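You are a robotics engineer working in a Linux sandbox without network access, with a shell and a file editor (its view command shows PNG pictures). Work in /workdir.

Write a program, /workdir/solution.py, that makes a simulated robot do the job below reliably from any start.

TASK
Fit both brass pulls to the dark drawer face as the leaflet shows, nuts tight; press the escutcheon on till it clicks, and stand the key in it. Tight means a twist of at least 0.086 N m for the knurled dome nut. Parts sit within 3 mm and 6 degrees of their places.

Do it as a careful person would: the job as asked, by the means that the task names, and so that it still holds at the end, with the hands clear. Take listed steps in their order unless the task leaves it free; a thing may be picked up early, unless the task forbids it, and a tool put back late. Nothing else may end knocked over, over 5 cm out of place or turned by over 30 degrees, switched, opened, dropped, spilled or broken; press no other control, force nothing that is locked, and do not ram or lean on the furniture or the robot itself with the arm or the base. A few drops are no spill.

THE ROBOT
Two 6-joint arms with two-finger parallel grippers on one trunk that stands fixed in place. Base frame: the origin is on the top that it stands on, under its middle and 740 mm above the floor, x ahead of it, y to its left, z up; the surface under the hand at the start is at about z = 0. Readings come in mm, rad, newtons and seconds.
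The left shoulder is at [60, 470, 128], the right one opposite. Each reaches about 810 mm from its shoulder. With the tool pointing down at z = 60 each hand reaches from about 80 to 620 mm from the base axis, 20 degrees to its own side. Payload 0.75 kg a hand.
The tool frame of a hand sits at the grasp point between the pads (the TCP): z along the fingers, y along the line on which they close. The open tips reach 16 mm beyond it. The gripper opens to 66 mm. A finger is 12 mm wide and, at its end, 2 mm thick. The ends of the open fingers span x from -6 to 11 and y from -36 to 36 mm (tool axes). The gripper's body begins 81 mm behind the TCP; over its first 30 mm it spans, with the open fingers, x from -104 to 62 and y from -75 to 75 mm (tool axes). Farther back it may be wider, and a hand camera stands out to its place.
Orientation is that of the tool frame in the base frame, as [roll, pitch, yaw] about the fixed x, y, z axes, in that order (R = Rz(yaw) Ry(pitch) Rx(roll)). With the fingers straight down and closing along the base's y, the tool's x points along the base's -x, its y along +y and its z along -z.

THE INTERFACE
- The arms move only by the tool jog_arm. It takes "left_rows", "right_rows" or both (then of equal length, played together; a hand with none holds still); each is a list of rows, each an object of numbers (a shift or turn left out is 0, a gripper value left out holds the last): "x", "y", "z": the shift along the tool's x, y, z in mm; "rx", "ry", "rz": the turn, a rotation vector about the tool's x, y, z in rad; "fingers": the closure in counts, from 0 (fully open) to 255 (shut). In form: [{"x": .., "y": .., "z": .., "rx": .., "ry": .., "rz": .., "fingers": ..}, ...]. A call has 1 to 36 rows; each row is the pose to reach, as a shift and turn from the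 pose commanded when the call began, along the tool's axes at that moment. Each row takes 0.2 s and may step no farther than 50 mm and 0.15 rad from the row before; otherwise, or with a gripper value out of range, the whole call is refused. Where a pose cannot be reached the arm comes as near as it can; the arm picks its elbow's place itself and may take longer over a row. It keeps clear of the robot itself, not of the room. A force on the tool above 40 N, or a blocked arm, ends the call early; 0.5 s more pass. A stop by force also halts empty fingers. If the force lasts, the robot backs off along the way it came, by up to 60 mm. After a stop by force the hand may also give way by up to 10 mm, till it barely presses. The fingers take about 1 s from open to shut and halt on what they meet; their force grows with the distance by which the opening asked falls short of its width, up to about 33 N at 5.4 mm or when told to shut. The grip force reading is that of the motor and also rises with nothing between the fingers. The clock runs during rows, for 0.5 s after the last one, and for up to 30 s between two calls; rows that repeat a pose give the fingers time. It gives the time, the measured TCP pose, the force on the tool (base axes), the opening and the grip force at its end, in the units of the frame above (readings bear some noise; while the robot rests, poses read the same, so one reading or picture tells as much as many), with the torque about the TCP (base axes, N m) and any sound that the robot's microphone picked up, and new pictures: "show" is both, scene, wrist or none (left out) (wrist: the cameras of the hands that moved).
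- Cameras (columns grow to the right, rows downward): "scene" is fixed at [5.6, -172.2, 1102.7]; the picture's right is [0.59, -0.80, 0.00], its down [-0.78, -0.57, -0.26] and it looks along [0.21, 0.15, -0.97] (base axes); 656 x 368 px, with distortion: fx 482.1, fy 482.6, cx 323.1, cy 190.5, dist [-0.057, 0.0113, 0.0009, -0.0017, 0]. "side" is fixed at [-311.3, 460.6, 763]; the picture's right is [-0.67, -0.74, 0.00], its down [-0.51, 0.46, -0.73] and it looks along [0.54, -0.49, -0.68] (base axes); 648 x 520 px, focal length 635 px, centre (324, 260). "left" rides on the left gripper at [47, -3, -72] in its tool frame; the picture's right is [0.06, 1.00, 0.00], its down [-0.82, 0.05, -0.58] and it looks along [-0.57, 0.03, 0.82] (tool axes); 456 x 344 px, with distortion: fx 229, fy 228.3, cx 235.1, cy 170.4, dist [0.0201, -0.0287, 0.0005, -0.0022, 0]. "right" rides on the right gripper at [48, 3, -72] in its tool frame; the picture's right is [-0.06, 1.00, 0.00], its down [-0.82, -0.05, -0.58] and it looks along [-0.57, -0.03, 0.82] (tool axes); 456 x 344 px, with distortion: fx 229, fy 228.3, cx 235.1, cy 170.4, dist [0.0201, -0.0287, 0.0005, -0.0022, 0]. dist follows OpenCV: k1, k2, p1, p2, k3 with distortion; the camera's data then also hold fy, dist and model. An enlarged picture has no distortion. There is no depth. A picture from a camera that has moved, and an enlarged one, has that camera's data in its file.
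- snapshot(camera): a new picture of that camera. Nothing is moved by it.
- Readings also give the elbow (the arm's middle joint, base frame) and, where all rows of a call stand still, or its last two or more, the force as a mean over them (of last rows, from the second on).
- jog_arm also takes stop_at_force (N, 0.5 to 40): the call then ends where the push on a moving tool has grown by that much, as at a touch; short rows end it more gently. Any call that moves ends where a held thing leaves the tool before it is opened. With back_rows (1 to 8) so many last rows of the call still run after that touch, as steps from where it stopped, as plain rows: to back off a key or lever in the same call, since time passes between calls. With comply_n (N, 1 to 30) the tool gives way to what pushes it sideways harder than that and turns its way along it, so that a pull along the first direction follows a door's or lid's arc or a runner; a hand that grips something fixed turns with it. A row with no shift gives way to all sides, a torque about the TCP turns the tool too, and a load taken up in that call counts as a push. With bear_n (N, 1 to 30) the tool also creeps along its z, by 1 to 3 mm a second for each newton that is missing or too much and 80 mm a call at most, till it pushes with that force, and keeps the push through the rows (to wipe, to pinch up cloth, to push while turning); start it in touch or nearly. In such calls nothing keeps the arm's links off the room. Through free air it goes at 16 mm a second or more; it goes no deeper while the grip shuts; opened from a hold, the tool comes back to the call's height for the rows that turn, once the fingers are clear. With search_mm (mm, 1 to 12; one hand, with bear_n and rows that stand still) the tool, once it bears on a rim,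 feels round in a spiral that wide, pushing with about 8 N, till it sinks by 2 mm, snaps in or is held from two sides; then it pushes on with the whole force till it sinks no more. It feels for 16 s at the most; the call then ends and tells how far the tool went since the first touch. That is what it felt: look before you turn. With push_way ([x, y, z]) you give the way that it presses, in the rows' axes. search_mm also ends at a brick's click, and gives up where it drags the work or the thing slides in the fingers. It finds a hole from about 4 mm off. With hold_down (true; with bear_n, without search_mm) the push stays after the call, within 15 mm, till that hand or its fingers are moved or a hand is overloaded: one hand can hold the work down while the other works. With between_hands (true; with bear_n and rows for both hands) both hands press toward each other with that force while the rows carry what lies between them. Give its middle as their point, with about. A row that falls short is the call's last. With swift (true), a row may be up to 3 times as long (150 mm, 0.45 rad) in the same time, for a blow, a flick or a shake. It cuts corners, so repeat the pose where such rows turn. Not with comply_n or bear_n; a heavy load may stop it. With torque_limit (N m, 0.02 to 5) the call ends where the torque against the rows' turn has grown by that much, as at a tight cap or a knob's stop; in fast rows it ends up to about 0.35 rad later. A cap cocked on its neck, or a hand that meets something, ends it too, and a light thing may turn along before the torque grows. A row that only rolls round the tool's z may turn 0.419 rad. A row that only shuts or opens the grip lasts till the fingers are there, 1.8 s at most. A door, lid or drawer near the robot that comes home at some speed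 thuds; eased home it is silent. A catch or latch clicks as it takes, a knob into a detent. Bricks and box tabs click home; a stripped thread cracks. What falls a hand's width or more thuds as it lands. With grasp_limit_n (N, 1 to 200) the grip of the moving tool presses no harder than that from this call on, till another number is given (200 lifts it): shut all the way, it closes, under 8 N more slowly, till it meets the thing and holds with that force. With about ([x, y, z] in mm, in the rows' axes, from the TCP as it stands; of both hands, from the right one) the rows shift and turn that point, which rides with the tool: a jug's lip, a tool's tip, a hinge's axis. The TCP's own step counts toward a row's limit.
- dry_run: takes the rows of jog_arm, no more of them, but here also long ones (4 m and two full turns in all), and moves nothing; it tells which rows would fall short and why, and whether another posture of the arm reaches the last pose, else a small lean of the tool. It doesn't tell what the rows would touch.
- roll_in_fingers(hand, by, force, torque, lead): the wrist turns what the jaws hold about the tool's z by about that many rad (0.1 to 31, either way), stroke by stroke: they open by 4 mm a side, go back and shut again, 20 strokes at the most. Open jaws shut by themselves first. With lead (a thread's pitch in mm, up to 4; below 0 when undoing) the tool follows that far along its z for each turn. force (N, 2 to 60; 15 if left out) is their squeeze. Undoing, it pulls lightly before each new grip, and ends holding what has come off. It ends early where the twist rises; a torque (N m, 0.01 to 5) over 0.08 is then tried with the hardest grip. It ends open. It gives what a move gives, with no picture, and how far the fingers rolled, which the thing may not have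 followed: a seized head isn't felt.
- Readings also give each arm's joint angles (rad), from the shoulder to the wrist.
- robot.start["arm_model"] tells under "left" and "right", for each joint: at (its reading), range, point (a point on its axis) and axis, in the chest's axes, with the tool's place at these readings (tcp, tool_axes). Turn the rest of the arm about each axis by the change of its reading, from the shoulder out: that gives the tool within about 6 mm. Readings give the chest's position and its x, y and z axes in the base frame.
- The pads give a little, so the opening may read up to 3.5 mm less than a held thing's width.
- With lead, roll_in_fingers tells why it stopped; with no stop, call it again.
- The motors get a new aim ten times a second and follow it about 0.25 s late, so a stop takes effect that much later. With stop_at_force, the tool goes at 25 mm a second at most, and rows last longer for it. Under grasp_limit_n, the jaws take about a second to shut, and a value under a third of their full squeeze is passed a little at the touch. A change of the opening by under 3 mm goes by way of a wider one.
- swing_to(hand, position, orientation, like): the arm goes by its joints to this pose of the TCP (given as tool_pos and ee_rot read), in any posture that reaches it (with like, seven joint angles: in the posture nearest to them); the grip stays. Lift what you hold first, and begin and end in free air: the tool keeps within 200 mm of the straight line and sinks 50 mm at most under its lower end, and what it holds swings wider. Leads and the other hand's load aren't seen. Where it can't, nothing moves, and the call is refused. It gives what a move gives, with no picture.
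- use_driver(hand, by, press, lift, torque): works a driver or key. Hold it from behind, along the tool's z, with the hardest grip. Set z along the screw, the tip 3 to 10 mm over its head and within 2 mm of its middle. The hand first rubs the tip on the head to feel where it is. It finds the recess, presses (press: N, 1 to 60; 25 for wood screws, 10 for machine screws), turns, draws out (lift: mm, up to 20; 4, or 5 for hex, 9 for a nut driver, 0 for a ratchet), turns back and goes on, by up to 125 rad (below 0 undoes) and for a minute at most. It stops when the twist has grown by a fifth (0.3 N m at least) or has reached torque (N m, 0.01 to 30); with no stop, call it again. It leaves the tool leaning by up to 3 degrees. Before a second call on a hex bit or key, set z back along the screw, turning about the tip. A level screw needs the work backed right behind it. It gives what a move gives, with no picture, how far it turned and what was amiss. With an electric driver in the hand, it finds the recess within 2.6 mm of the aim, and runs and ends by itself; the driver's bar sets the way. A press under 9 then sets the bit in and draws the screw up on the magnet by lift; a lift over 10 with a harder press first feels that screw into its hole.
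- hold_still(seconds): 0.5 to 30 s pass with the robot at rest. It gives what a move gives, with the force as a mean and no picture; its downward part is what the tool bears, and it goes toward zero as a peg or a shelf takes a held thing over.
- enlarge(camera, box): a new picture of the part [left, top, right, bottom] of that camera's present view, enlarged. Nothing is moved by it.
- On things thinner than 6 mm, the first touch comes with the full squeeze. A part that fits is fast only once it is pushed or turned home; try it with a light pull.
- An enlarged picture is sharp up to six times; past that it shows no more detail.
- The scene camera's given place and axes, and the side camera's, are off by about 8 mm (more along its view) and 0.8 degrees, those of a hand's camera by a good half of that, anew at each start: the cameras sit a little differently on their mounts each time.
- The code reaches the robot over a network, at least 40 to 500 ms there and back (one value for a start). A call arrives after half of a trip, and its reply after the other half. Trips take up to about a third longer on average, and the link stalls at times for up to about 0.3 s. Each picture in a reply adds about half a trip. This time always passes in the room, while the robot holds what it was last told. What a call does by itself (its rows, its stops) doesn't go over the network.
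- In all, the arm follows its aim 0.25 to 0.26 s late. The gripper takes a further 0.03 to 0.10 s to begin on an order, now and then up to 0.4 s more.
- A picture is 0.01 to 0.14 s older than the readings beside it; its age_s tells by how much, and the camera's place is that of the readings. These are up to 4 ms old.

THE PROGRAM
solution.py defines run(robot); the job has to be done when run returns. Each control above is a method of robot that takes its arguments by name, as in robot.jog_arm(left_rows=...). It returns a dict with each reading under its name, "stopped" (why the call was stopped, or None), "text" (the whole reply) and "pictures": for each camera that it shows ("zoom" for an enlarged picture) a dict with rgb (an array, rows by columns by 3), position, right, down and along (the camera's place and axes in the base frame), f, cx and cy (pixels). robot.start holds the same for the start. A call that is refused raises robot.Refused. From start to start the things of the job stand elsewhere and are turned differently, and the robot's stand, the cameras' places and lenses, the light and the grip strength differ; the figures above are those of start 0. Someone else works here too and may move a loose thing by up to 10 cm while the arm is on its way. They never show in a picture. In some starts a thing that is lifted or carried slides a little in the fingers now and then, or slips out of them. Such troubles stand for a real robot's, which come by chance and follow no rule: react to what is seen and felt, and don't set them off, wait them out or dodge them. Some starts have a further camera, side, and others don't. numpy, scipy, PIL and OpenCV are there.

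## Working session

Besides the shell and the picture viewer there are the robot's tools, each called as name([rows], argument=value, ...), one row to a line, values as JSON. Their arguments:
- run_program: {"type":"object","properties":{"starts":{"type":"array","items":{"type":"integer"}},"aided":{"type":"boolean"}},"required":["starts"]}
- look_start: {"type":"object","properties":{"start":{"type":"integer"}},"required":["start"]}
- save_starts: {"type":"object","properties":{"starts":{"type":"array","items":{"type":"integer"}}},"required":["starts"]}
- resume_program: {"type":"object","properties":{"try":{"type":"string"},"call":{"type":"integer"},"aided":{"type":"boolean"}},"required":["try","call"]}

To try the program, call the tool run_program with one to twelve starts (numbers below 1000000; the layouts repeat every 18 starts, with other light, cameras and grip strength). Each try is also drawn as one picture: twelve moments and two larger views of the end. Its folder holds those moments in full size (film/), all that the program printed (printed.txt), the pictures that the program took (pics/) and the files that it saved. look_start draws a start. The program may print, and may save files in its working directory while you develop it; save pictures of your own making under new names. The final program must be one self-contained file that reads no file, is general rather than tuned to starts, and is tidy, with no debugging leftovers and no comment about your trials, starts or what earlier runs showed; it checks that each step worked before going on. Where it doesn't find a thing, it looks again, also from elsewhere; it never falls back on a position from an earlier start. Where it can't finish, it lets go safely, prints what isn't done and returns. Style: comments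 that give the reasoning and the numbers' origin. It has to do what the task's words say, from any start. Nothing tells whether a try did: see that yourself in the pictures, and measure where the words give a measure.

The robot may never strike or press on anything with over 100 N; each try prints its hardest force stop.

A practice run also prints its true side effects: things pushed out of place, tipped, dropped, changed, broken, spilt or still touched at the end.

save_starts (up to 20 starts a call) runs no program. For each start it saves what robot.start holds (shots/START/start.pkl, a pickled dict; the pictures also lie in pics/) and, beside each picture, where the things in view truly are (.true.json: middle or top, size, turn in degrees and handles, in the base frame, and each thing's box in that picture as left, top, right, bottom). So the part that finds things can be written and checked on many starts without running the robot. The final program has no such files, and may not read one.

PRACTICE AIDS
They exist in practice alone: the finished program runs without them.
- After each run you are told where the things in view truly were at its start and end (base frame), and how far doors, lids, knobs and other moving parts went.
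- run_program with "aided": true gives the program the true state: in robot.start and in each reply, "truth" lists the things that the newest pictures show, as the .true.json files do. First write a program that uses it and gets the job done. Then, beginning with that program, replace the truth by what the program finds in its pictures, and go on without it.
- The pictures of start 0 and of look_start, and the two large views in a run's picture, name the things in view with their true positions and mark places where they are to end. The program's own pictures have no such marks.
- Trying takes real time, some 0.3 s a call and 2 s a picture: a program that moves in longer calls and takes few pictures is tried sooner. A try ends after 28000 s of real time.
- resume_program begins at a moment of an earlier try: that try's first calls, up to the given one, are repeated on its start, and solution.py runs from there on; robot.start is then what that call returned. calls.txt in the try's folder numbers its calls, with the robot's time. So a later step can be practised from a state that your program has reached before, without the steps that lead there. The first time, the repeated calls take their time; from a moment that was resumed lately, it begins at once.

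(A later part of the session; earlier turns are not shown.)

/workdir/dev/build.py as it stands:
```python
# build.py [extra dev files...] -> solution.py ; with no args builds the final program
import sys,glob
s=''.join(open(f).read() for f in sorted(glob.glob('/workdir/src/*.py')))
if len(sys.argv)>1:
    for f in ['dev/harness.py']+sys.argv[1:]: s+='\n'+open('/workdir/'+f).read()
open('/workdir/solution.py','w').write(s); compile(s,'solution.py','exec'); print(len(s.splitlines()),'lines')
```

```bash
cd /workdir && cat src/90_fitting.py
```

```text
# ---------------------------------------------------------------- fitting

KEY_DEPTH = 18.0         # of the keyhole
# Each kind's seats in the drawer face's axes, in the leaflet's order. The bail's wire
# lies on the plate, the collar's neck stands on the plate, and the nut on the collar.
SEATS = {PLATE: [(-105, 4, 0), (105, 4, 0)], BAIL: [(-105, 4, 4), (105, 4, 4)],
         COLLAR: STUDS + 2 * UP, NUT: STUDS + 14.5 * UP,
         ESCUTCHEON: [KEYHOLE], KEY: [KEYHOLE - KEY_DEPTH * UP]}
# Where to aim next when a part stands on its stud, along the tool's x and y. The holes
# leave about a millimetre, and one picture tells the tool's x less well than its y.
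NUDGES = [(0, 0), (0, 0), (1, 0), (-1, 0), (0, 1), (0, -1),
          (0, 0), (1, 1), (-1, -1), (1, -1), (-1, 1), (2, 0), (-2, 0)]
# The twist to give a nut, in N m: the task's 0.086, and twice the reading's scatter of 0.03.
TIGHT = 0.15
ROLLED_OFF = "left the tool"        # the robot's words for a stop at which the pads have lost their hold


class Fitter(Bench):
    """Carries the parts to the drawer face and fits them."""

    def __init__(self, robot):
        super().__init__(robot)
        self.seats = {}         # by kind, those that are still to be filled
        self.carried = None     # (arm, kind, the part's pose in the tool frame)
        self.taken_at = None    # the tool's pose when it last took a part
        self.begun = None       # (arm, seat, the tool's pose there) while a part may be on its seat
        self.lost = False       # whether a part has gone to some unknown place

    def has_clicked(self):
        """Whether the escutcheon is fast. It snaps as its catch takes, and pops if that lets go."""
        return [sound for sound in self.sounds if sound in ("snap", "pop")][-1:] == ["snap"]

    # -- carrying

    def carry(self, arm, kind, held):
        self.carried = arm, kind, held
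        arm.load = held(thinned(kind.shape.cloud, 40))

    def let_go(self, arm, gap):
        self.carried, arm.load = None, np.zeros((0, 3))
        arm.relax()
        arm.grip(gap)

    def rise(self, arm):
        self.room.go(arm, self.room.perch(arm, arm.tool.raised(30)))

    def hover(self, arm, tool, gap):
        self.use(arm).grip(gap)
        self.room.go(arm, self.room.perch(arm, tool.raised(35)), rest=0)
        arm.anchor()

    def descend(self, arm, tool, point, push=0.0):
        """Brings the open fingers down to a pose; gives the height at which they stop short."""
        arm.move(arm.poised(tool, point, PAUSE), step=15, rest=3)
        arm.settle(tool, point, PAUSE, within=1.0)
        push = min(push, 9 * arm.give(point))       # pressed much harder, the pads stick on the ground
        short = arm.lower(tool, point, push)
        if push and short < -0.8 * push:            # the ground is lower than it was taken to be
            return arm.lower(tool, point, 2 * push)
        # Without a push, the shoulder's friction alone may hold it 2 or 3 mm up.
        return arm.lower(tool, point, 1.5) if short > 1.8 and not push else short

    def pick(self, arm, thing, tool):
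        """Takes a part with the planned grip."""
        kind, hold = thing.kind, HOLDS[thing.kind]
        planned, pose, thing.pose = tool.inverse() @ thing.pose, thing.pose, None
        failures = sum(length(other.p - tool.p) < kind.size for other in self.room.spurned)
        self.room.spurned.append(tool)      # unless it turns out well
        opening = opening_for(kind, planned)
        self.hover(arm, tool, opening)
        if arm.tool.inverse()(thing.place)[0] > 30:     # from so high, a tipped hand's camera looks past it
            arm.move(tool.raised(35))
        # A last look, in the very posture of the grip and with the hand that takes it.
        view = self.look(arm, thing.place, thing.size + 40)
        pose = refined(kind, pose, [view], [4, 4, 0.7, 0.01, 0.01, 0.05], [5, 3, 1.5, 0.8])
        if agreement(kind, pose, [view]) < 0.55:
            self.room.spurned.pop()
            raise Trouble(f"the {kind.name} is not where it was seen")
        # From above, the key's bow may have hidden the slot for its bit; from here it does not.
        if kind is KEY and oriented(KEY, pose, [view, *thing.views]) is not pose:
            thing.pose, thing.views = pose @ ABOUT_FACE, [view, *thing.views]
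            self.room.spurned.pop()
            raise Trouble("the key's bit points the other way")
        tool = pose @ planned.inverse()
        if kind is BAIL:    # the shoulder's arc slants, and is to be centred where it passes the wire, 4 mm up
            tool = tool @ Pose(p=-Y_AXIS * tool.inverse()(arm.poised(tool, hold.point, 4).p)[1])
        # Where the part lies on the ground, the fingertips are to press on that: enough to
        # stay on it, if the hand leans and its lower finger rises in closing its 6.5 mm.
        push = (2 + 6.5 * abs(tool.R[2, 1])) * (sunk(kind, pose, tool) > -1.5)
        short = self.descend(arm, tool, hold.point, push)
        if short > hold.spare and failures < 3:
            raise Trouble(f"the fingers land on something beside the {kind.name}")
        self.taken_at = arm.tool
        held = arm.tool.inverse() @ pose
        held.p[1] = planned.p[1]        # the pads centre it
        arm.grip(0)
        if not hold.holds(arm.gap):
            gap = arm.gap
            self.let_go(arm, opening)
            raise Trouble(f"the fingers shut to {gap} mm, which is not a {kind.name}")
        self.things.remove(thing)
        self.refurnish()
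        self.carry(arm, kind, held)
        arm.move(arm.tool.raised(20), step=8, rest=0)
        self.check_grip(arm, kind)
        self.room.spurned.pop()

    def check_grip(self, arm, kind):
        if not HOLDS[kind].holds(arm.gap):
            raise Trouble(f"the {kind.name} has slipped in the fingers")

    def put(self, tool):
        """Sets the carried part down on the bench; gives it as a loose thing."""
        arm, kind, held = self.carried
        hold = HOLDS[kind]
        self.room.go(arm, tool.raised(16), rest=0)
        self.check_grip(arm, kind)
        arm.move(tool.raised(7), step=5)
        arm.lower(tool, hold.point, 4)
        planned = tool @ held
        lying = fallen(kind, planned) or planned
        thing = Thing.known(kind, lying.moved((arm.tool(held.p) - planned.p) * (1, 1, 0)))
        if not is_square(held):
            thing.pose = None           # it may roll or fall otherwise
        self.things.append(thing)
        self.refurnish()
        self.let_go(arm, hold.opening)
        self.rise(arm)
        return thing

    def slide(self, thing):
        """Draws a part to where it can be taken, pressing on it with about 4 N."""
        pose, thing.pose = thing.pose, None
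        arm, tool, shift = sliding_plan(self.room, self.arms, thing.kind, pose)
        self.hover(arm, tool, ASTRIDE)
        self.descend(arm, tool, PADS_MIDDLE, 4)
        pressing = arm.tool.raised(-4)
        arm.move(pressing, pressing.moved(shift), step=4)
        thing.place = thing.place + 0.7 * shift     # it slips a little under the fingertips
        self.rise(arm)

    def showing(self, arm, kind, held, seat):
        """A pose near the seat at which the held part stands out from what lies below it."""
        there = seating(arm, kind, held, seat)
        if kind is KEY:     # against the bare wood in front of the escutcheon
            there = there.raised(KEY_DEPTH + 25)
            eye, middle = there(arm.mount.p), (there @ held)(KEY.middle)
            behind = eye + (middle - eye) * (eye[2] - FACE_HEIGHT) / (eye[2] - middle[2])
            return there.moved(self.face((DICE.uniform(-10, 10), -30, 0)) - behind)
        brass = np.concatenate([thinned(self.fixed_brass(), 1500)] + [thing.points[::4] for thing in self.things])
        options = []
        for shift in np.r_[[(0, 0)], ring(0, 0, 40, 8), ring(0, 0, 80, 8)]:
            pose = self.room.perch(arm, there.moved((*shift, 35)))
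            camera = pose @ arm.mount
            miss = miss_of(kind.shape, pose @ held, camera, unit((brass - camera.p) @ camera.R))
            options.append((np.sum(np.abs(miss) < 7) / 5 + length(shift) / 40 + 30 * (not arm.reaches(pose)), pose))
        return min(options, key=lambda option: option[0])[1]

    def measure_held(self, arm, kind, held, seat):
        """How the part now sits in the fingers, as its pose in the tool frame."""
        self.room.go(arm, self.showing(arm, kind, held, seat))
        self.check_grip(arm, kind)
        view = self.look(arm, (arm.tool @ held)(kind.middle), 1.3 * kind.size + 10, kind.metal)
        score, pose = in_hand(kind, arm.tool @ held, view, arm.tool.R, HOLDS[kind].tips)
        before, held = held, arm.tool.inverse() @ pose
        # A collar that has rolled between the pads has the outline of one 5 mm nearer the palm.
        if score < 0.6 or (kind is COLLAR and before.p[2] - held.p[2] > 4):
            raise Trouble(f"the {kind.name} has shifted in the fingers")
        self.carry(arm, kind, held)
        if before.R[:, 1] @ held.R[:, 1] < 0 and self.room.squeeze(arm, seating(arm, kind, held, seat), 30) == np.inf:
            self.stand_key_back()
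            raise Trouble("the key's bit points the other way")
        return held

    def stand_key_back(self):
        """Returns the carried key to its block."""
        arm, _, held = self.carried
        self.room.go(arm, self.taken_at.raised(35))
        arm.settle(self.taken_at.raised(20), held.p, 4)
        arm.lower(self.taken_at, held.p)
        self.let_go(arm, HOLDS[KEY].release)
        self.begun, self.lost = None, True
        arm.move(arm.tool.raised(50))

    # -- putting on

    def thread(self, seat):
        """Starts the carried part on its studs or pins, or in its hole; gives the tool's pose when seated."""
        arm, kind, held = self.carried
        for nudge in NUDGES:
            afresh = nudge == (0, 0) or kind is KEY
            if afresh:
                held = self.measure_held(arm, kind, held, seat)
            tool = seating(arm, kind, held, seat)
            tool = tool.moved(tool.R @ (*nudge, 0) * (1, 1, 0))
            entry = tool.raised(HOLDS[kind].entry)
            if afresh:
                self.room.go(arm, arm.poised(entry, held.p, 10), rest=0)
            self.begun = arm, seat, tool
            arm.settle(entry, held.p, 4)
            self.check_grip(arm, kind)
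            if self.goes_on(arm, kind, held, entry):
                return tool
            arm.sink(arm.over(entry, held.p) - 5.5, held.p)
        raise Trouble(f"the {kind.name} does not go on")

    def goes_on(self, arm, kind, held, entry):
        """Lowers the part past its entry, and tells whether it went.

        The command goes 7 mm below the first touch. If the part stands on something,
        that makes a push of only some newtons, and the tool reads 1 to 3 mm lower."""
        arm.sink(arm.over(entry, held.p) + 7, held.p)
        if kind is NUT:
            return self.catches_thread(arm, held)
        if kind is BAIL:            # it has only 4 mm to go; the picture will tell
            return True
        if kind is ESCUTCHEON:      # fingertips that reach below it land before it does
            way = min(3.5, lowest_tip(entry, 0) - FACE_HEIGHT - 0.7)
            return self.has_clicked() or arm.over(entry, held.p) < -way
        if arm.over(entry, held.p) > -3.5:
            return False
        arm.sink(5, held.p, further=True)
        return arm.over(entry, held.p) < -7.5

    def mount(self, seat):
        """Puts the carried part on its seat and lets go of it there."""
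        arm, kind, _ = self.carried
        tool, held = self.thread(seat), self.carried[2]
        # Once the escutcheon has clicked, pushing on by its rim would only lever it off again.
        if kind is not NUT and not (kind is ESCUTCHEON and self.has_clicked()):
            # Fingertips that reach below the part land first, and it drops the rest of the way.
            tool = tool.raised(max(FACE_HEIGHT - lowest_tip(tool, 0), 0))
            self.begun = arm, seat, tool
            if HOLDS[kind].entry > 10:
                arm.move(tool.raised(3), step=5, rest=0)
            # A push also draws the hand outward, and a bail would slide along in its lugs.
            if arm.lower(tool, held.p, 6 * (kind is not BAIL)) > 4.5:
                raise Trouble(f"the {kind.name} sticks above its seat")
        self.let_go(arm, HOLDS[kind].release)

    def secure(self, kind, anew=False):
        """Makes sure of the part that was left on its seat, and makes it fast if it takes that.

        With anew, trouble has come between, and the hand first has to go back there."""
        arm, seat, tool = self.begun
        hold = HOLDS[kind]
        if anew:
            self.hover(arm, tool, hold.release)
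            if kind in (COLLAR, NUT, KEY):
                self.descend(arm, tool.raised(3 * (kind is NUT)), hold.point)
        if kind is NUT:
            there = self.screws_tight(arm, seat, anew)
        elif kind in (COLLAR, KEY):
            there = self.is_felt(arm, kind)
        else:
            there = self.is_seen(arm, kind, seat)
        for _ in range(3):
            if there and kind is ESCUTCHEON and not self.has_clicked():
                self.press_home()
        self.begun, self.lost = None, not there
        if not there:
            raise Trouble(f"the {kind.name} is not on its seat")
        if kind is ESCUTCHEON and not self.has_clicked():
            self.things.append(Thing.known(kind, kind.overturned(seat)))
            raise Trouble("the escutcheon does not click, and so is taken to lie face down")
        self.seats[kind].remove(seat)
        self.fitted.append((kind, seat))
        if kind is KEY:
            self.room.fixed = np.maximum(self.room.fixed, self.room.disc(seat.p, 16, seat(UP * KEY.size)[2]))
            self.refurnish()
        self.rise(arm)

    def is_felt(self, arm, kind):
        """Metal on metal shows no outline, so the fingers feel whether it stayed when let go."""
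        arm.grip(0)
        gap = arm.gap
        self.let_go(arm, HOLDS[kind].release)
        return HOLDS[kind].holds(gap)

    def is_seen(self, arm, kind, seat):
        """Whether a flat part shows on its seat. If it shows over 2.5 mm or 5 degrees off, it is loose again."""
        self.rise(arm)
        arm.grip(WIDEST)
        view = self.look(arm, seat(kind.middle), kind.size + 30)
        pose = refined(kind, seat, [view], [3, 3, 0.1, 0.005, 0.005, 0.1], [4, 2, 1])
        shows = agreement(kind, pose, [view]) > 0.55
        if shows and (length(pose.p - seat.p) > 2.5 or abs(wrap(pose.yaw - seat.yaw)) > np.radians(5)):
            self.begun = None
            self.things.append(Thing.known(kind, pose, [view]))
            raise Trouble(f"the {kind.name} lies beside its seat")
        return shows

    def press_home(self):
        """Presses the escutcheon with both fingertips till it clicks.

        17 mm apart, they come down between its pins and to either side of the key."""
        point = HOLDS[ESCUTCHEON].point
        tools = [placed(hand_axes(self.face.yaw + yaw, 0), point, self.face(KEYHOLE + 1.6 * UP))
                 for yaw in (-np.pi / 2, np.pi / 2)]
        arm, tool = min(product(self.arms, tools), key=lambda way: self.room.squeeze(*way, 40))
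        self.hover(arm, tool, 17)
        self.descend(arm, tool, point)
        # The arm gives about 1 mm to the newton, so these are some 8 to 22 N.
        for depth in (8, 16, 22):
            if not self.has_clicked():
                arm.sink(depth, point, further=True)
        arm.relax()
        self.rise(arm)

    # -- the nuts

    def catches_thread(self, arm, held):
        """Gives the nut on its stud one stroke, and tries it with a light pull."""
        arm.roll(NUT_SWING - arm.q[5])
        height = arm.tool(held.p)[2]
        arm.sink(-6, held.p)
        if arm.tool(held.p)[2] - height < 2.5:
            return True
        arm.sink(-8, held.p)
        arm.roll(-NUT_SWING - arm.q[5])
        return False

    def screws_tight(self, arm, seat, warily):
        """Runs a nut down its stud and tightens it; tells whether it was there to the end.

        It sinks 4.5 mm in six turns. With the fingertips 3 mm above its seat, they have
        the knurl all the way and clear the collar. The strokes are quick till the twist
        first rises. A quick stroke ends late and swings back, so it is no proof: the nut
        is tight once it has withstood two slow strokes running, each with a fresh grip."""
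        hold = HOLDS[NUT]
        heading = angle_about(UP, X_AXIS, seat.p - arm.shoulder)
        tool = placed(hand_axes(heading + NUT_SWING, 0), hold.point, seat.p + 3 * UP)
        withstood = 0
        for stroke in range(18):
            # Fingers that are off the nut's middle would brush it in turning back.
            astray = length((arm.tool(hold.point) - tool(hold.point))[:2]) > 3
            arm.sink(-15 if astray else -3, hold.point)
            arm.roll(-NUT_SWING - arm.q[5])
            arm.frictions.append(abs(arm.twist))
            if astray:
                arm.anchor()
                self.descend(arm, tool, hold.point)
            arm.settle(tool, hold.point, 0.3, within=0.6 if warily else 1.0)
            arm.grip(0)
            there = hold.holds(arm.gap)
            if there and (warily or stroke > 7):
                withstood = withstood + 1 if self.withstands(arm) else 0
            elif there:
                warily = arm.roll(NUT_SWING - arm.q[5], 0.3, may_stop=("torque", ROLLED_OFF), torque_limit=0.08)
            self.let_go(arm, hold.release)
            if withstood == 2 or not there:
                return there
        raise Missing("a nut does not come tight")

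    def withstands(self, arm):
        """Turns the nut on in small steps, for one stroke at most; tells whether it is tight.

        Past its seat the twist grows by 0.33 N m a radian. The pads hold 0.005 N m for each
        newton of their 21 to 33, so a weak grip gives way short of TIGHT, though beyond what
        the task asks: it slips at a steady twist, or rolls off round the nut."""
        twists = [0.0] * 4
        while arm.aim[5] < NUT_SWING - 0.2:
            if arm.roll(0.2, 0.1, may_stop=(ROLLED_OFF,)):
                return max(twists[-3:]) > 0.05
            twists.append(arm.twist - np.median(arm.frictions))
            if twists[-1] > TIGHT or np.mean(twists[-4:]) > 0.08:
                return True
        return False

    # -- the whole job

    def prepare(self):
        self.learn()
        self.seats = {kind: [self.face.moved(self.face.R @ at) for at in places] for kind, places in SEATS.items()}

    def advance(self, kind):
        """Takes one such part a step on: to its seat, or else to a better place on the bench."""
        if self.begun:
            return self.secure(kind, anew=True)
        if self.lost:
            self.survey()
            self.lost = False
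        seat = self.seats[kind][0] if self.carried else self.fetch(kind)
        if seat:
            self.mount(seat)
            self.secure(kind)

    def ways(self, thing, grips, most=None):
        """The ways to take a thing that the robot allows, the best first."""
        ways = ways_to_take(self.room, self.arms, thing, grips)
        if thing.kind is not KEY:       # which would be in its own way
            ways = [(cost + self.room.approach_squeeze(arm, tool, HOLDS[thing.kind].opening), arm, tool)
                    for cost, arm, tool in ways]
        return [(cost, arm, tool) for cost, arm, tool in sorted(ways, key=lambda way: way[0])[:most]
                if cost < np.inf and arm.is_allowed(tool)]

    def fetch(self, kind):
        """Takes up a part and gives the seat that it is for; or only moves it, and gives None."""
        wanted = self.find(kind)
        # One that reaches over it would be thrown off, so that goes first.
        thing = next((other for other in self.things if other.pose and other.overhangs(wanted)), wanted)
        ways, seats = self.ways(thing, square_grips), self.seats[thing.kind]
        plan = thing.kind is kind and direct_plan(self.room, thing, ways, seats)
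        if plan:
            _, arm, tool, seat = plan
            self.pick(arm, thing, tool)
            return seat
        if kind is KEY:     # which would not stand on the bench
            self.room.spurned, thing.pose = [], None
            raise Trouble("there is no way to take the key")
        ways = ways or self.ways(thing, tipped_grips) or self.ways(thing, cramped_grips, most=30)
        if ways:
            choices = [(cost, arm, tool.inverse() @ thing.pose) for cost, arm, tool in ways]
            arm, index, place = resting_plan(self.room, self.arms, thing.kind, choices, seats)
            self.pick(arm, thing, ways[index][2])
            self.put(place).next = True
        else:
            self.room.spurned = []
            self.slide(thing)
        return None

    def free_hands(self):
        """After trouble: brings both hands into free air, and sets down what is carried.

        The key stays in the hand, since it would not stand on the bench."""
        if self.carried:
            arm, kind, held = self.carried
            hold = HOLDS[kind]
            threaded = (kind is NUT and self.begun and arm.q[5] > 1 - NUT_SWING
                        and arm.over(self.begun[2], held.p) < hold.entry)
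            if threaded or not hold.holds(arm.gap):
                self.lost = not self.begun
                self.let_go(arm, hold.release)
            else:
                self.begun = None
        for arm in self.arms:
            if self.room.margins(arm, arm.q)[0] < 15:
                self.rise(arm)
            arm.anchor()
        if self.carried and self.carried[1] is not KEY:
            arm, kind, held = self.carried
            self.put(resting_plan(self.room, self.arms, kind, [(0, arm, held)], self.seats[kind])[2]).pose = None

    def persist(self, step, done, rounds):
        """Repeats a step till it is done, freeing the hands after each trouble."""
        troubled = False
        for _ in range(rounds):
            try:
                if troubled:
                    self.free_hands()
                troubled = False
                step()
            except Missing:
                raise
            except MISHAPS as trouble:
                print(f"Trying again, as {trouble}.")
                troubled = True
            if done():
                return
        raise Missing("the same step has failed too often")

    def work(self):
        self.persist(self.prepare, lambda: self.seats, 3)
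        for kind, seats in self.seats.items():
            self.persist(partial(self.advance, kind), lambda: not seats, 24 + 8 * len(seats))
        if not self.has_clicked():      # the key may have levered the escutcheon loose
            self.persist(self.press_home, self.has_clicked, 4)

    def withdraw(self):
        """Leaves both hands empty and clear of the work. A key still held goes back in its block."""
        self.free_hands()
        if self.carried:
            self.stand_key_back()
        for arm in self.arms:
            self.park(arm)


def run(robot):
    fitter = Fitter(robot)
    for stage in (fitter.work, fitter.withdraw):
        try:
            stage()
        except MISHAPS as trouble:
            print(f"Giving up, as {trouble}.")
    for kind, places in SEATS.items():
        left = len(fitter.seats.get(kind, places))
        if left:
            print(f"Not done: {kind.name}, {left} of {len(places)}.")
    if not fitter.has_clicked():
        print("Not done: the escutcheon has not clicked.")
```

```bash
cd /workdir && cat dev/job.py && cat dev/harness.py | head -60
```

```text
import io
def P3(p): return '%s y%.0f t%.0f'%(p.p.round(1),p.yaw*57.3,p.tilt*57.3)
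class _P(pickle.Pickler):
    def persistent_id(s,o):
        if isinstance(o,type) and o.__name__ in('Pose','Arm','Thing','View') : return ('class',o.__name__)
        if isinstance(o,Kind): return ('kind',o.name)
        if isinstance(o,Rec): return ('robot',)
class _U(pickle.Unpickler):
    def persistent_load(s,i):
        return globals()[i[1]] if i[0]=='class' else {k.name:k for k in HOLDS}[i[1]] if i[0]=='kind' else REC[0]
def dumps(o):
    f=io.BytesIO(); _P(f,4).dump(o); return zlib.compress(f.getvalue())
def loads(b): return _U(io.BytesIO(zlib.decompress(b))).load()
def light(o,**k):
    o=copy.copy(o); o.__dict__.update(k); return o
def checkpoint(b,what):
    arms=[]
    for a in b.arms:
        w=View.__new__(View); w.__dict__={k:a.whole.__dict__[k] for k in('lens','dist','size','zoom','camera')}
        arms.append(light(a,whole=w,reply={k:v for k,v in a.reply.items() if k!='pictures'}))
    d={k:v for k,v in b.__dict__.items() if k not in('room','arms','things','carried','robot','begun')}
    d.update(arms=arms,begun=b.begun and (b.arms.index(b.begun[0]),)+tuple(b.begun[1:]),things=[light(t,views=[]) for t in b.things],carried=b.carried and (b.arms.index(b.carried[0]),)+tuple(b.carried[1:]))
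    keep('check',what=what,blob=dumps(d)); log('CHECK',what)
def keep_room(b): keep('room',blob=dumps({k:getattr(b.room,k) for k in('bare','board','leaflet','fixed','open','low','trays')}))
def restore(blob,room):
    b=Fitter.__new__(Fitter); b.__dict__.update(loads(blob)); b.room=Room(b.arms); b.room.__dict__.update(loads(room)); b.refurnish()
    if b.carried: b.carried=(b.arms[b.carried[0]],)+tuple(b.carried[1:])
    if b.begun: b.begun=(b.arms[b.begun[0]],)+tuple(b.begun[1:])
    return b
def state(b):
    return dict(face=(b.face.R,b.face.p),arms=[(a.offsets,(a.base.R,a.base.p),a.mount.R,a.mount.p,a.balance,a.bias,a.learned,a.given_mount.R) for a in b.arms])
def wrap_(owner,name,after=None,before=None):
    f=owner[name] if isinstance(owner,dict) else getattr(owner,name)
    def g(*a,**k):
        if before: before(*a,**k)
        r=f(*a,**k)
        if after: after(r,*a,**k)
        return r
    if isinstance(owner,dict): owner[name]=g
    else: setattr(owner,name,g)
def _seen(v,s,*a): v.n=REC[0].n; keep('view',arm=s.name,q=s.q,cam=(v.camera.R,v.camera.p),gap=s.gap,balance=s.balance,args=a)
def F(a): return np.round(a.reply[a.name+'_contact_force']).astype(int)
def _agree(r,kind,pose,views):
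    if sys._getframe(2).f_code.co_name!='rated':
        who=sys._getframe(2).f_code.co_name; keep('fit',who=who,kind=kind.name,R=pose.R,p=pose.p,views=[v.n for v in views],score=r); log('   fit',who,kind.name,P3(pose),'%.2f'%r)
def _ident(r,kinds,views,place,face):
    place=place.place
    log(' identify',[k.name[:3] for k in kinds],place.round(),'->','%.2f'%r[0],r[1] and r[1].name,r[2] and P3(r[2]))
    keep('fit',who='identify',kind=r[1] and r[1].name,R=r[2] and r[2].R,p=r[2].p if r[2] else place,views=[v.n for v in views],score=r[0])
def install():
    G=globals()
    wrap_(Arm,'look',_seen); wrap_(G,'agreement',_agree); wrap_(G,'identify',_ident)
    wrap_(Bench,'sighted',lambda r,b,v,t,w:(r or w==130) and log(' sighted' if w==130 else ' REST',t.place.round(),'%.0f'%t.size,'->',*['%d,%d/%d'%(*x.place[:2],x.size) for x in r]))
    wrap_(Bench,'take_stock',lambda r,b,v:log('stock',*['%s%d,%d/%d'%(t.metal[0],*t.place[:2],t.size) for t in b.things]))
    wrap_(Fitter,'advance',before=lambda b,k:checkpoint(b,k.name))
    wrap_(Fitter,'mount',before=lambda b,s:(checkpoint(b,'mount'),log(' MOUNT',b.carried[1].name,b.carried[0].name,s.p.round(1))))
    wrap_(Fitter,'secure',after=lambda r,b,k,**kw:log('DONE',k.name,'t=%.0f'%max(a.reply['time_s'] for a in b.arms)))
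    wrap_(Fitter,"ways",lambda r,b,t,g,**k:(len(r)<2 or g is not square_grips) and log('  ways',g.__name__,len(r),'best %.1f'%min([w[0] for w in r]+[99])))
    wrap_(Arm,'lower',lambda r,a,*x:log('   lower left %.1f'%r))
    wrap_(Fitter,'withstands',lambda r,b,a:log('  withstands',r,'fr %.3f'%np.median(a.frictions)))
    wrap_(Fitter,'press_home',before=lambda b:log(' PRESS'))
    wrap_(G,'shows_keyway',lambda r,p,v:log('  keyway',P3(p),len(v),'%.0f'%r))
    wrap_(Fitter,'pick',before=lambda b,a,t,tool:log(' PICK',t.kind.name,a.name,P3(t.pose),'tool t%.0f q5 %.1f'%(180-tool.tilt*57.3,a.solve(tool)[5])),after=lambda r,b,a,t,tool:log('  held',P3(b.carried[2]),'gap',a.gap,a.reply[a.name+'_gripper_force']))
    wrap_(Fitter,'put',before=lambda b,tool:log(' PUT',b.carried[1].name,b.carried[0].name,P3(tool@b.carried[2]),'tool t%.0f'%(180-tool.tilt*57.3)))
    wrap_(Fitter,'measure_held',lambda r,b,a,k,h,s:log('  in hand moved',(r.p-h.p).round(1),(turn_of(r.R@h.R.T)*57.3).round(1),'gap',a.gap))
    wrap_(Fitter,'free_hands',before=lambda b:checkpoint(b,'free_hands'))
    S={}
    wrap_(Arm,'settle',before=lambda a,pose,pt,*x,**k:S.update(n=REC[0].n,goal=pose(pt),pt=pt),after=lambda r,a,pose,pt,*x,**k:log('   settle in %d'%(REC[0].n-S['n']),(a.tool(pt)-pose(pt)).round(1)))
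    wrap_(Arm,'sink',lambda r,a,d,pt,*x,**k:log('   sink %.1f'%d,(a.tool(pt)-S['goal']).round(1) if np.allclose(S.get('pt',9),pt) else a.tool(pt).round(1),F(a)))
    wrap_(Arm,'roll',lambda r,a,ang,*x,**k:log('   roll %.2f q5 %.2f T %.2f'%(ang,a.q[5],a.twist),a.tool((0,0,TIPS)).round(1),'gap',a.gap,a.reply['stopped'] or ''))
    wrap_(Arm,'grip',lambda r,a,g:g==0 and log('   shut',a.gap))
    def _read(r,a,reply):
        if REC[0] and (reply.get('stopped') or 'heard' in reply['text']): log('   !!',[l[:260] for l in reply['text'].splitlines() if not l.startswith(('left','right','time','chest'))])
    wrap_(Arm,'read',_read)
    _init=Trouble.__init__
    def init(s,*a):
        _init(s,*a); log('TROUBLE',*a); S['t']=S.get('t',0)+1
        if S['t']>MOST: raise RuntimeError('too many troubles')
    Trouble.__init__=init
    wrap_(Bench,'learn',lambda r,b:(log('face',P3(b.face),'cpu %.0f'%time.process_time()),keep('state',**state(b)),keep_room(b)))
RESUME=None; ONLY={}; MOST=40
_run=run
def run(robot):
    robot=REC[0]=Rec(robot); install()
    try:
        if RESUME:
            b=restore(*[base64.b64decode(x) for x in RESUME]); keep('state',**state(b)); keep_room(b); log('resumed')
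            resumed(b)
        else:
            for pos,kinds in ONLY.items():
                if np.allclose(robot.start['left_tool_pos'],pos,atol=.3):
                    for k in list(SEATS):
                        v=SEATS.pop(k)
                        if k.name[:3] in kinds: SEATS[k]=v
            _run(robot)
    except Exception: log(traceback.format_exc()); print(traceback.format_exc()[-120:])
    log('END cpu %.0f'%time.process_time())
def resumed(b):
    try:
        if b.carried or b.begun: b.free_hands()
        for kind,seats in b.seats.items():
            if seats: b.persist(partial(b.advance,kind),lambda:not seats,12+6*len(seats))
    except Trouble as t: print('Giving up',t)
    b.withdraw()


# ======== development only ========
import pickle, time, traceback, sys, base64, zlib
np.set_printoptions(precision=2, suppress=True, linewidth=170)
class Rec:
    """Records every reply; pictures go in as PNG."""
    def __init__(s, robot):
        s._r = robot; s.start = robot.start; s.Refused = robot.Refused; s._f = open('rec.pkl', 'wb'); s.n = 0; s.t = 0; s.k = 0
        s._put('start', {}, robot.start)
    def _put(s, name, kw, r):
        r = dict(r)
        if r.get('pictures'):
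            r['pictures'] = {k: dict(p, rgb=cv2.imencode('.png', p['rgb'], [cv2.IMWRITE_PNG_COMPRESSION, 1])[1]) for k, p in r['pictures'].items()}
        s.t = r.get('time_s', s.t)
        if s._f.tell() > 35e6: s.k += 1; s._f = open('rec%d.pkl' % s.k, 'wb')
        pickle.dump((name, kw, r), s._f); s._f.flush()
    def __getattr__(s, name):
        def call(**kw):
            r = s.last = getattr(s._r, name)(**kw); s.n += 1; s._put(name, kw, r); return r
        return call
REC = [None]; _LOG = []; _DATA = []
def log(*a):
    if not _LOG: _LOG.append(open('log.txt', 'w'))
    print('[%d %.0f]' % (REC[0].n, REC[0].t), *a, file=_LOG[0], flush=True)
def keep(tag, **kw):
    if not _DATA: _DATA.append(open('data.pkl', 'wb'))
    pickle.dump(dict(kw, tag=tag, n=REC[0].n), _DATA[0]); _DATA[0].flush()
_follow = Arm.follow
def _follow_logged(s, path, rest=2, learn=False):
    kw = dict(rest=rest, learn=learn)
    q0 = s.q; learned = s.learned.copy()
    try: _follow(s, path, **kw)
    finally: keep('follow', arm=s.name, q0=q0, path=np.array(path), aim=s.aim, q=s.q, learned=learned, kw=kw, F=s.reply[s.name + '_contact_force'], T=s.reply[s.name + '_torque'])
Arm.follow = _follow_logged
```

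```bash
cd /workdir && sed -i '$d' dev/bails.py && cat >> dev/bails.py <<'E'
_pr=print
def print(*a,**k):
    if 'file' in k or 'again.' not in str(a[0]): _pr(*a,**k)
E
python dev/build.py dev/job.py dev/bails.py
```

```text
2796 lines
```

run_program(starts=[146], aided=true)

```text
start 146: the program ran to its end; ended at 839 s after 496 calls; force stops 0; side effects: none; picture: runs/035_start146/film.png
truly, at the start (base frame, mm): brass backplate middle [233.0, 416.0, 22.0], turned -80.0 degrees; brass bail middle [125.0, 94.0, 3.0], turned 9.0 degrees; brass backplate middle [307.0, 435.0, 22.0], turned -90.0 degrees; brass bail middle [347.0, 310.0, 12.0], turned 52.0 degrees; brass pivot collar middle [419.0, -211.0, 6.0], turned 101.0 degrees; brass pivot collar middle [335.0, -129.0, 6.0], turned 9.0 degrees; brass pivot collar middle [75.0, -294.0, 6.0], turned -102.0 degrees; brass pivot collar middle [130.0, -46.0, 6.0], turned -76.0 degrees; steel drawer key middle [313.0, -306.0, 41.0], turned -90.0 degrees; knurled dome nut middle [126.0, -175.0, 7.0], turned 151.0 degrees; knurled dome nut middle [248.0, -196.0, 16.0], turned -83.0 degrees; knurled dome nut middle [335.0, -389.0, 7.0], turned -23.0 degrees; knurled dome nut middle [193.0, 45.0, 7.0], turned 168.0 degrees; brass escutcheon middle [311.0, -214.0, 20.0], turned -87.0 degrees; brasses leaflet middle [473.0, 32.0, 133.0], turned -86.0 degrees
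truly, at the end (base frame, mm): brass backplate middle [271.0, -56.0, 39.0], turned -89.0 degrees; brass bail middle [249.0, -57.0, 40.0], turned -89.0 degrees; brass backplate middle [271.0, 156.0, 39.0], turned -90.0 degrees; brass bail middle [249.0, 157.0, 40.0], turned -90.0 degrees; brass pivot collar middle [419.0, -211.0, 6.0], turned 101.0 degrees; brass pivot collar middle [335.0, -129.0, 6.0], turned 9.0 degrees; brass pivot collar middle [75.0, -294.0, 6.0], turned -102.0 degrees; brass pivot collar middle [130.0, -46.0, 6.0], turned -76.0 degrees; steel drawer key middle [313.0, -306.0, 41.0], turned -90.0 degrees; knurled dome nut middle [126.0, -175.0, 7.0], turned 151.0 degrees; knurled dome nut middle [248.0, -196.0, 16.0], turned -83.0 degrees; knurled dome nut middle [335.0, -389.0, 7.0], turned -23.0 degrees; knurled dome nut middle [193.0, 45.0, 7.0], turned 168.0 degrees; brass escutcheon middle [311.0, -214.0, 20.0], turned -87.0 degrees; work gloves middle [548.0, 499.0, 13.0], turned -70.0 degrees; magnifying glass middle [580.0, -410.0, 9.0], turned -115.0 degrees
```

```bash
cd /workdir; grep -h -E 'SEAT|TROUBLE' runs/035_start146/log.txt | grep -v 'TROUBLE again' | cut -c1-150
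```

```text
[218 391] SEAT left 0 1.28 -0.31 -0.5 0.90 249.0 154.0 40.0 -90.0 0
[240 425] SEAT left 1 0.13 0.23 -0.0 0.92 250.0 155.0 40.0 -90.0 0
[267 467] SEAT left 2 0.37 0.90 -0.3 0.91 250.0 155.0 40.0 -90.0 0
[290 502] SEAT left 0 -0.55 -0.18 -0.8 0.93 249.0 156.0 40.0 -90.0 0
[312 535] SEAT left 1 -1.79 0.34 -0.7 0.92 249.0 158.0 40.0 -90.0 0
[336 572] SEAT left 2 -1.55 -0.27 -0.6 0.93 249.0 157.0 40.0 -90.0 0
[370 637] SEAT left 0 0.85 0.70 -0.3 0.90 250.0 -55.0 40.0 -90.0 0
[396 684] SEAT right 1 2.09 0.13 0.5 0.98 249.0 -58.0 40.0 -90.0 0
[420 720] SEAT right 2 -0.54 0.34 0.8 0.97 249.0 -55.0 40.0 -89.0 0
[443 756] SEAT right 0 0.74 0.47 0.6 0.99 249.0 -56.0 40.0 -89.0 0
[466 791] SEAT right 1 0.23 0.65 0.4 0.97 250.0 -56.0 40.0 -89.0 0
[492 831] SEAT right 2 1.36 -0.62 0.4 0.98 249.0 -57.0 40.0 -89.0 0
```

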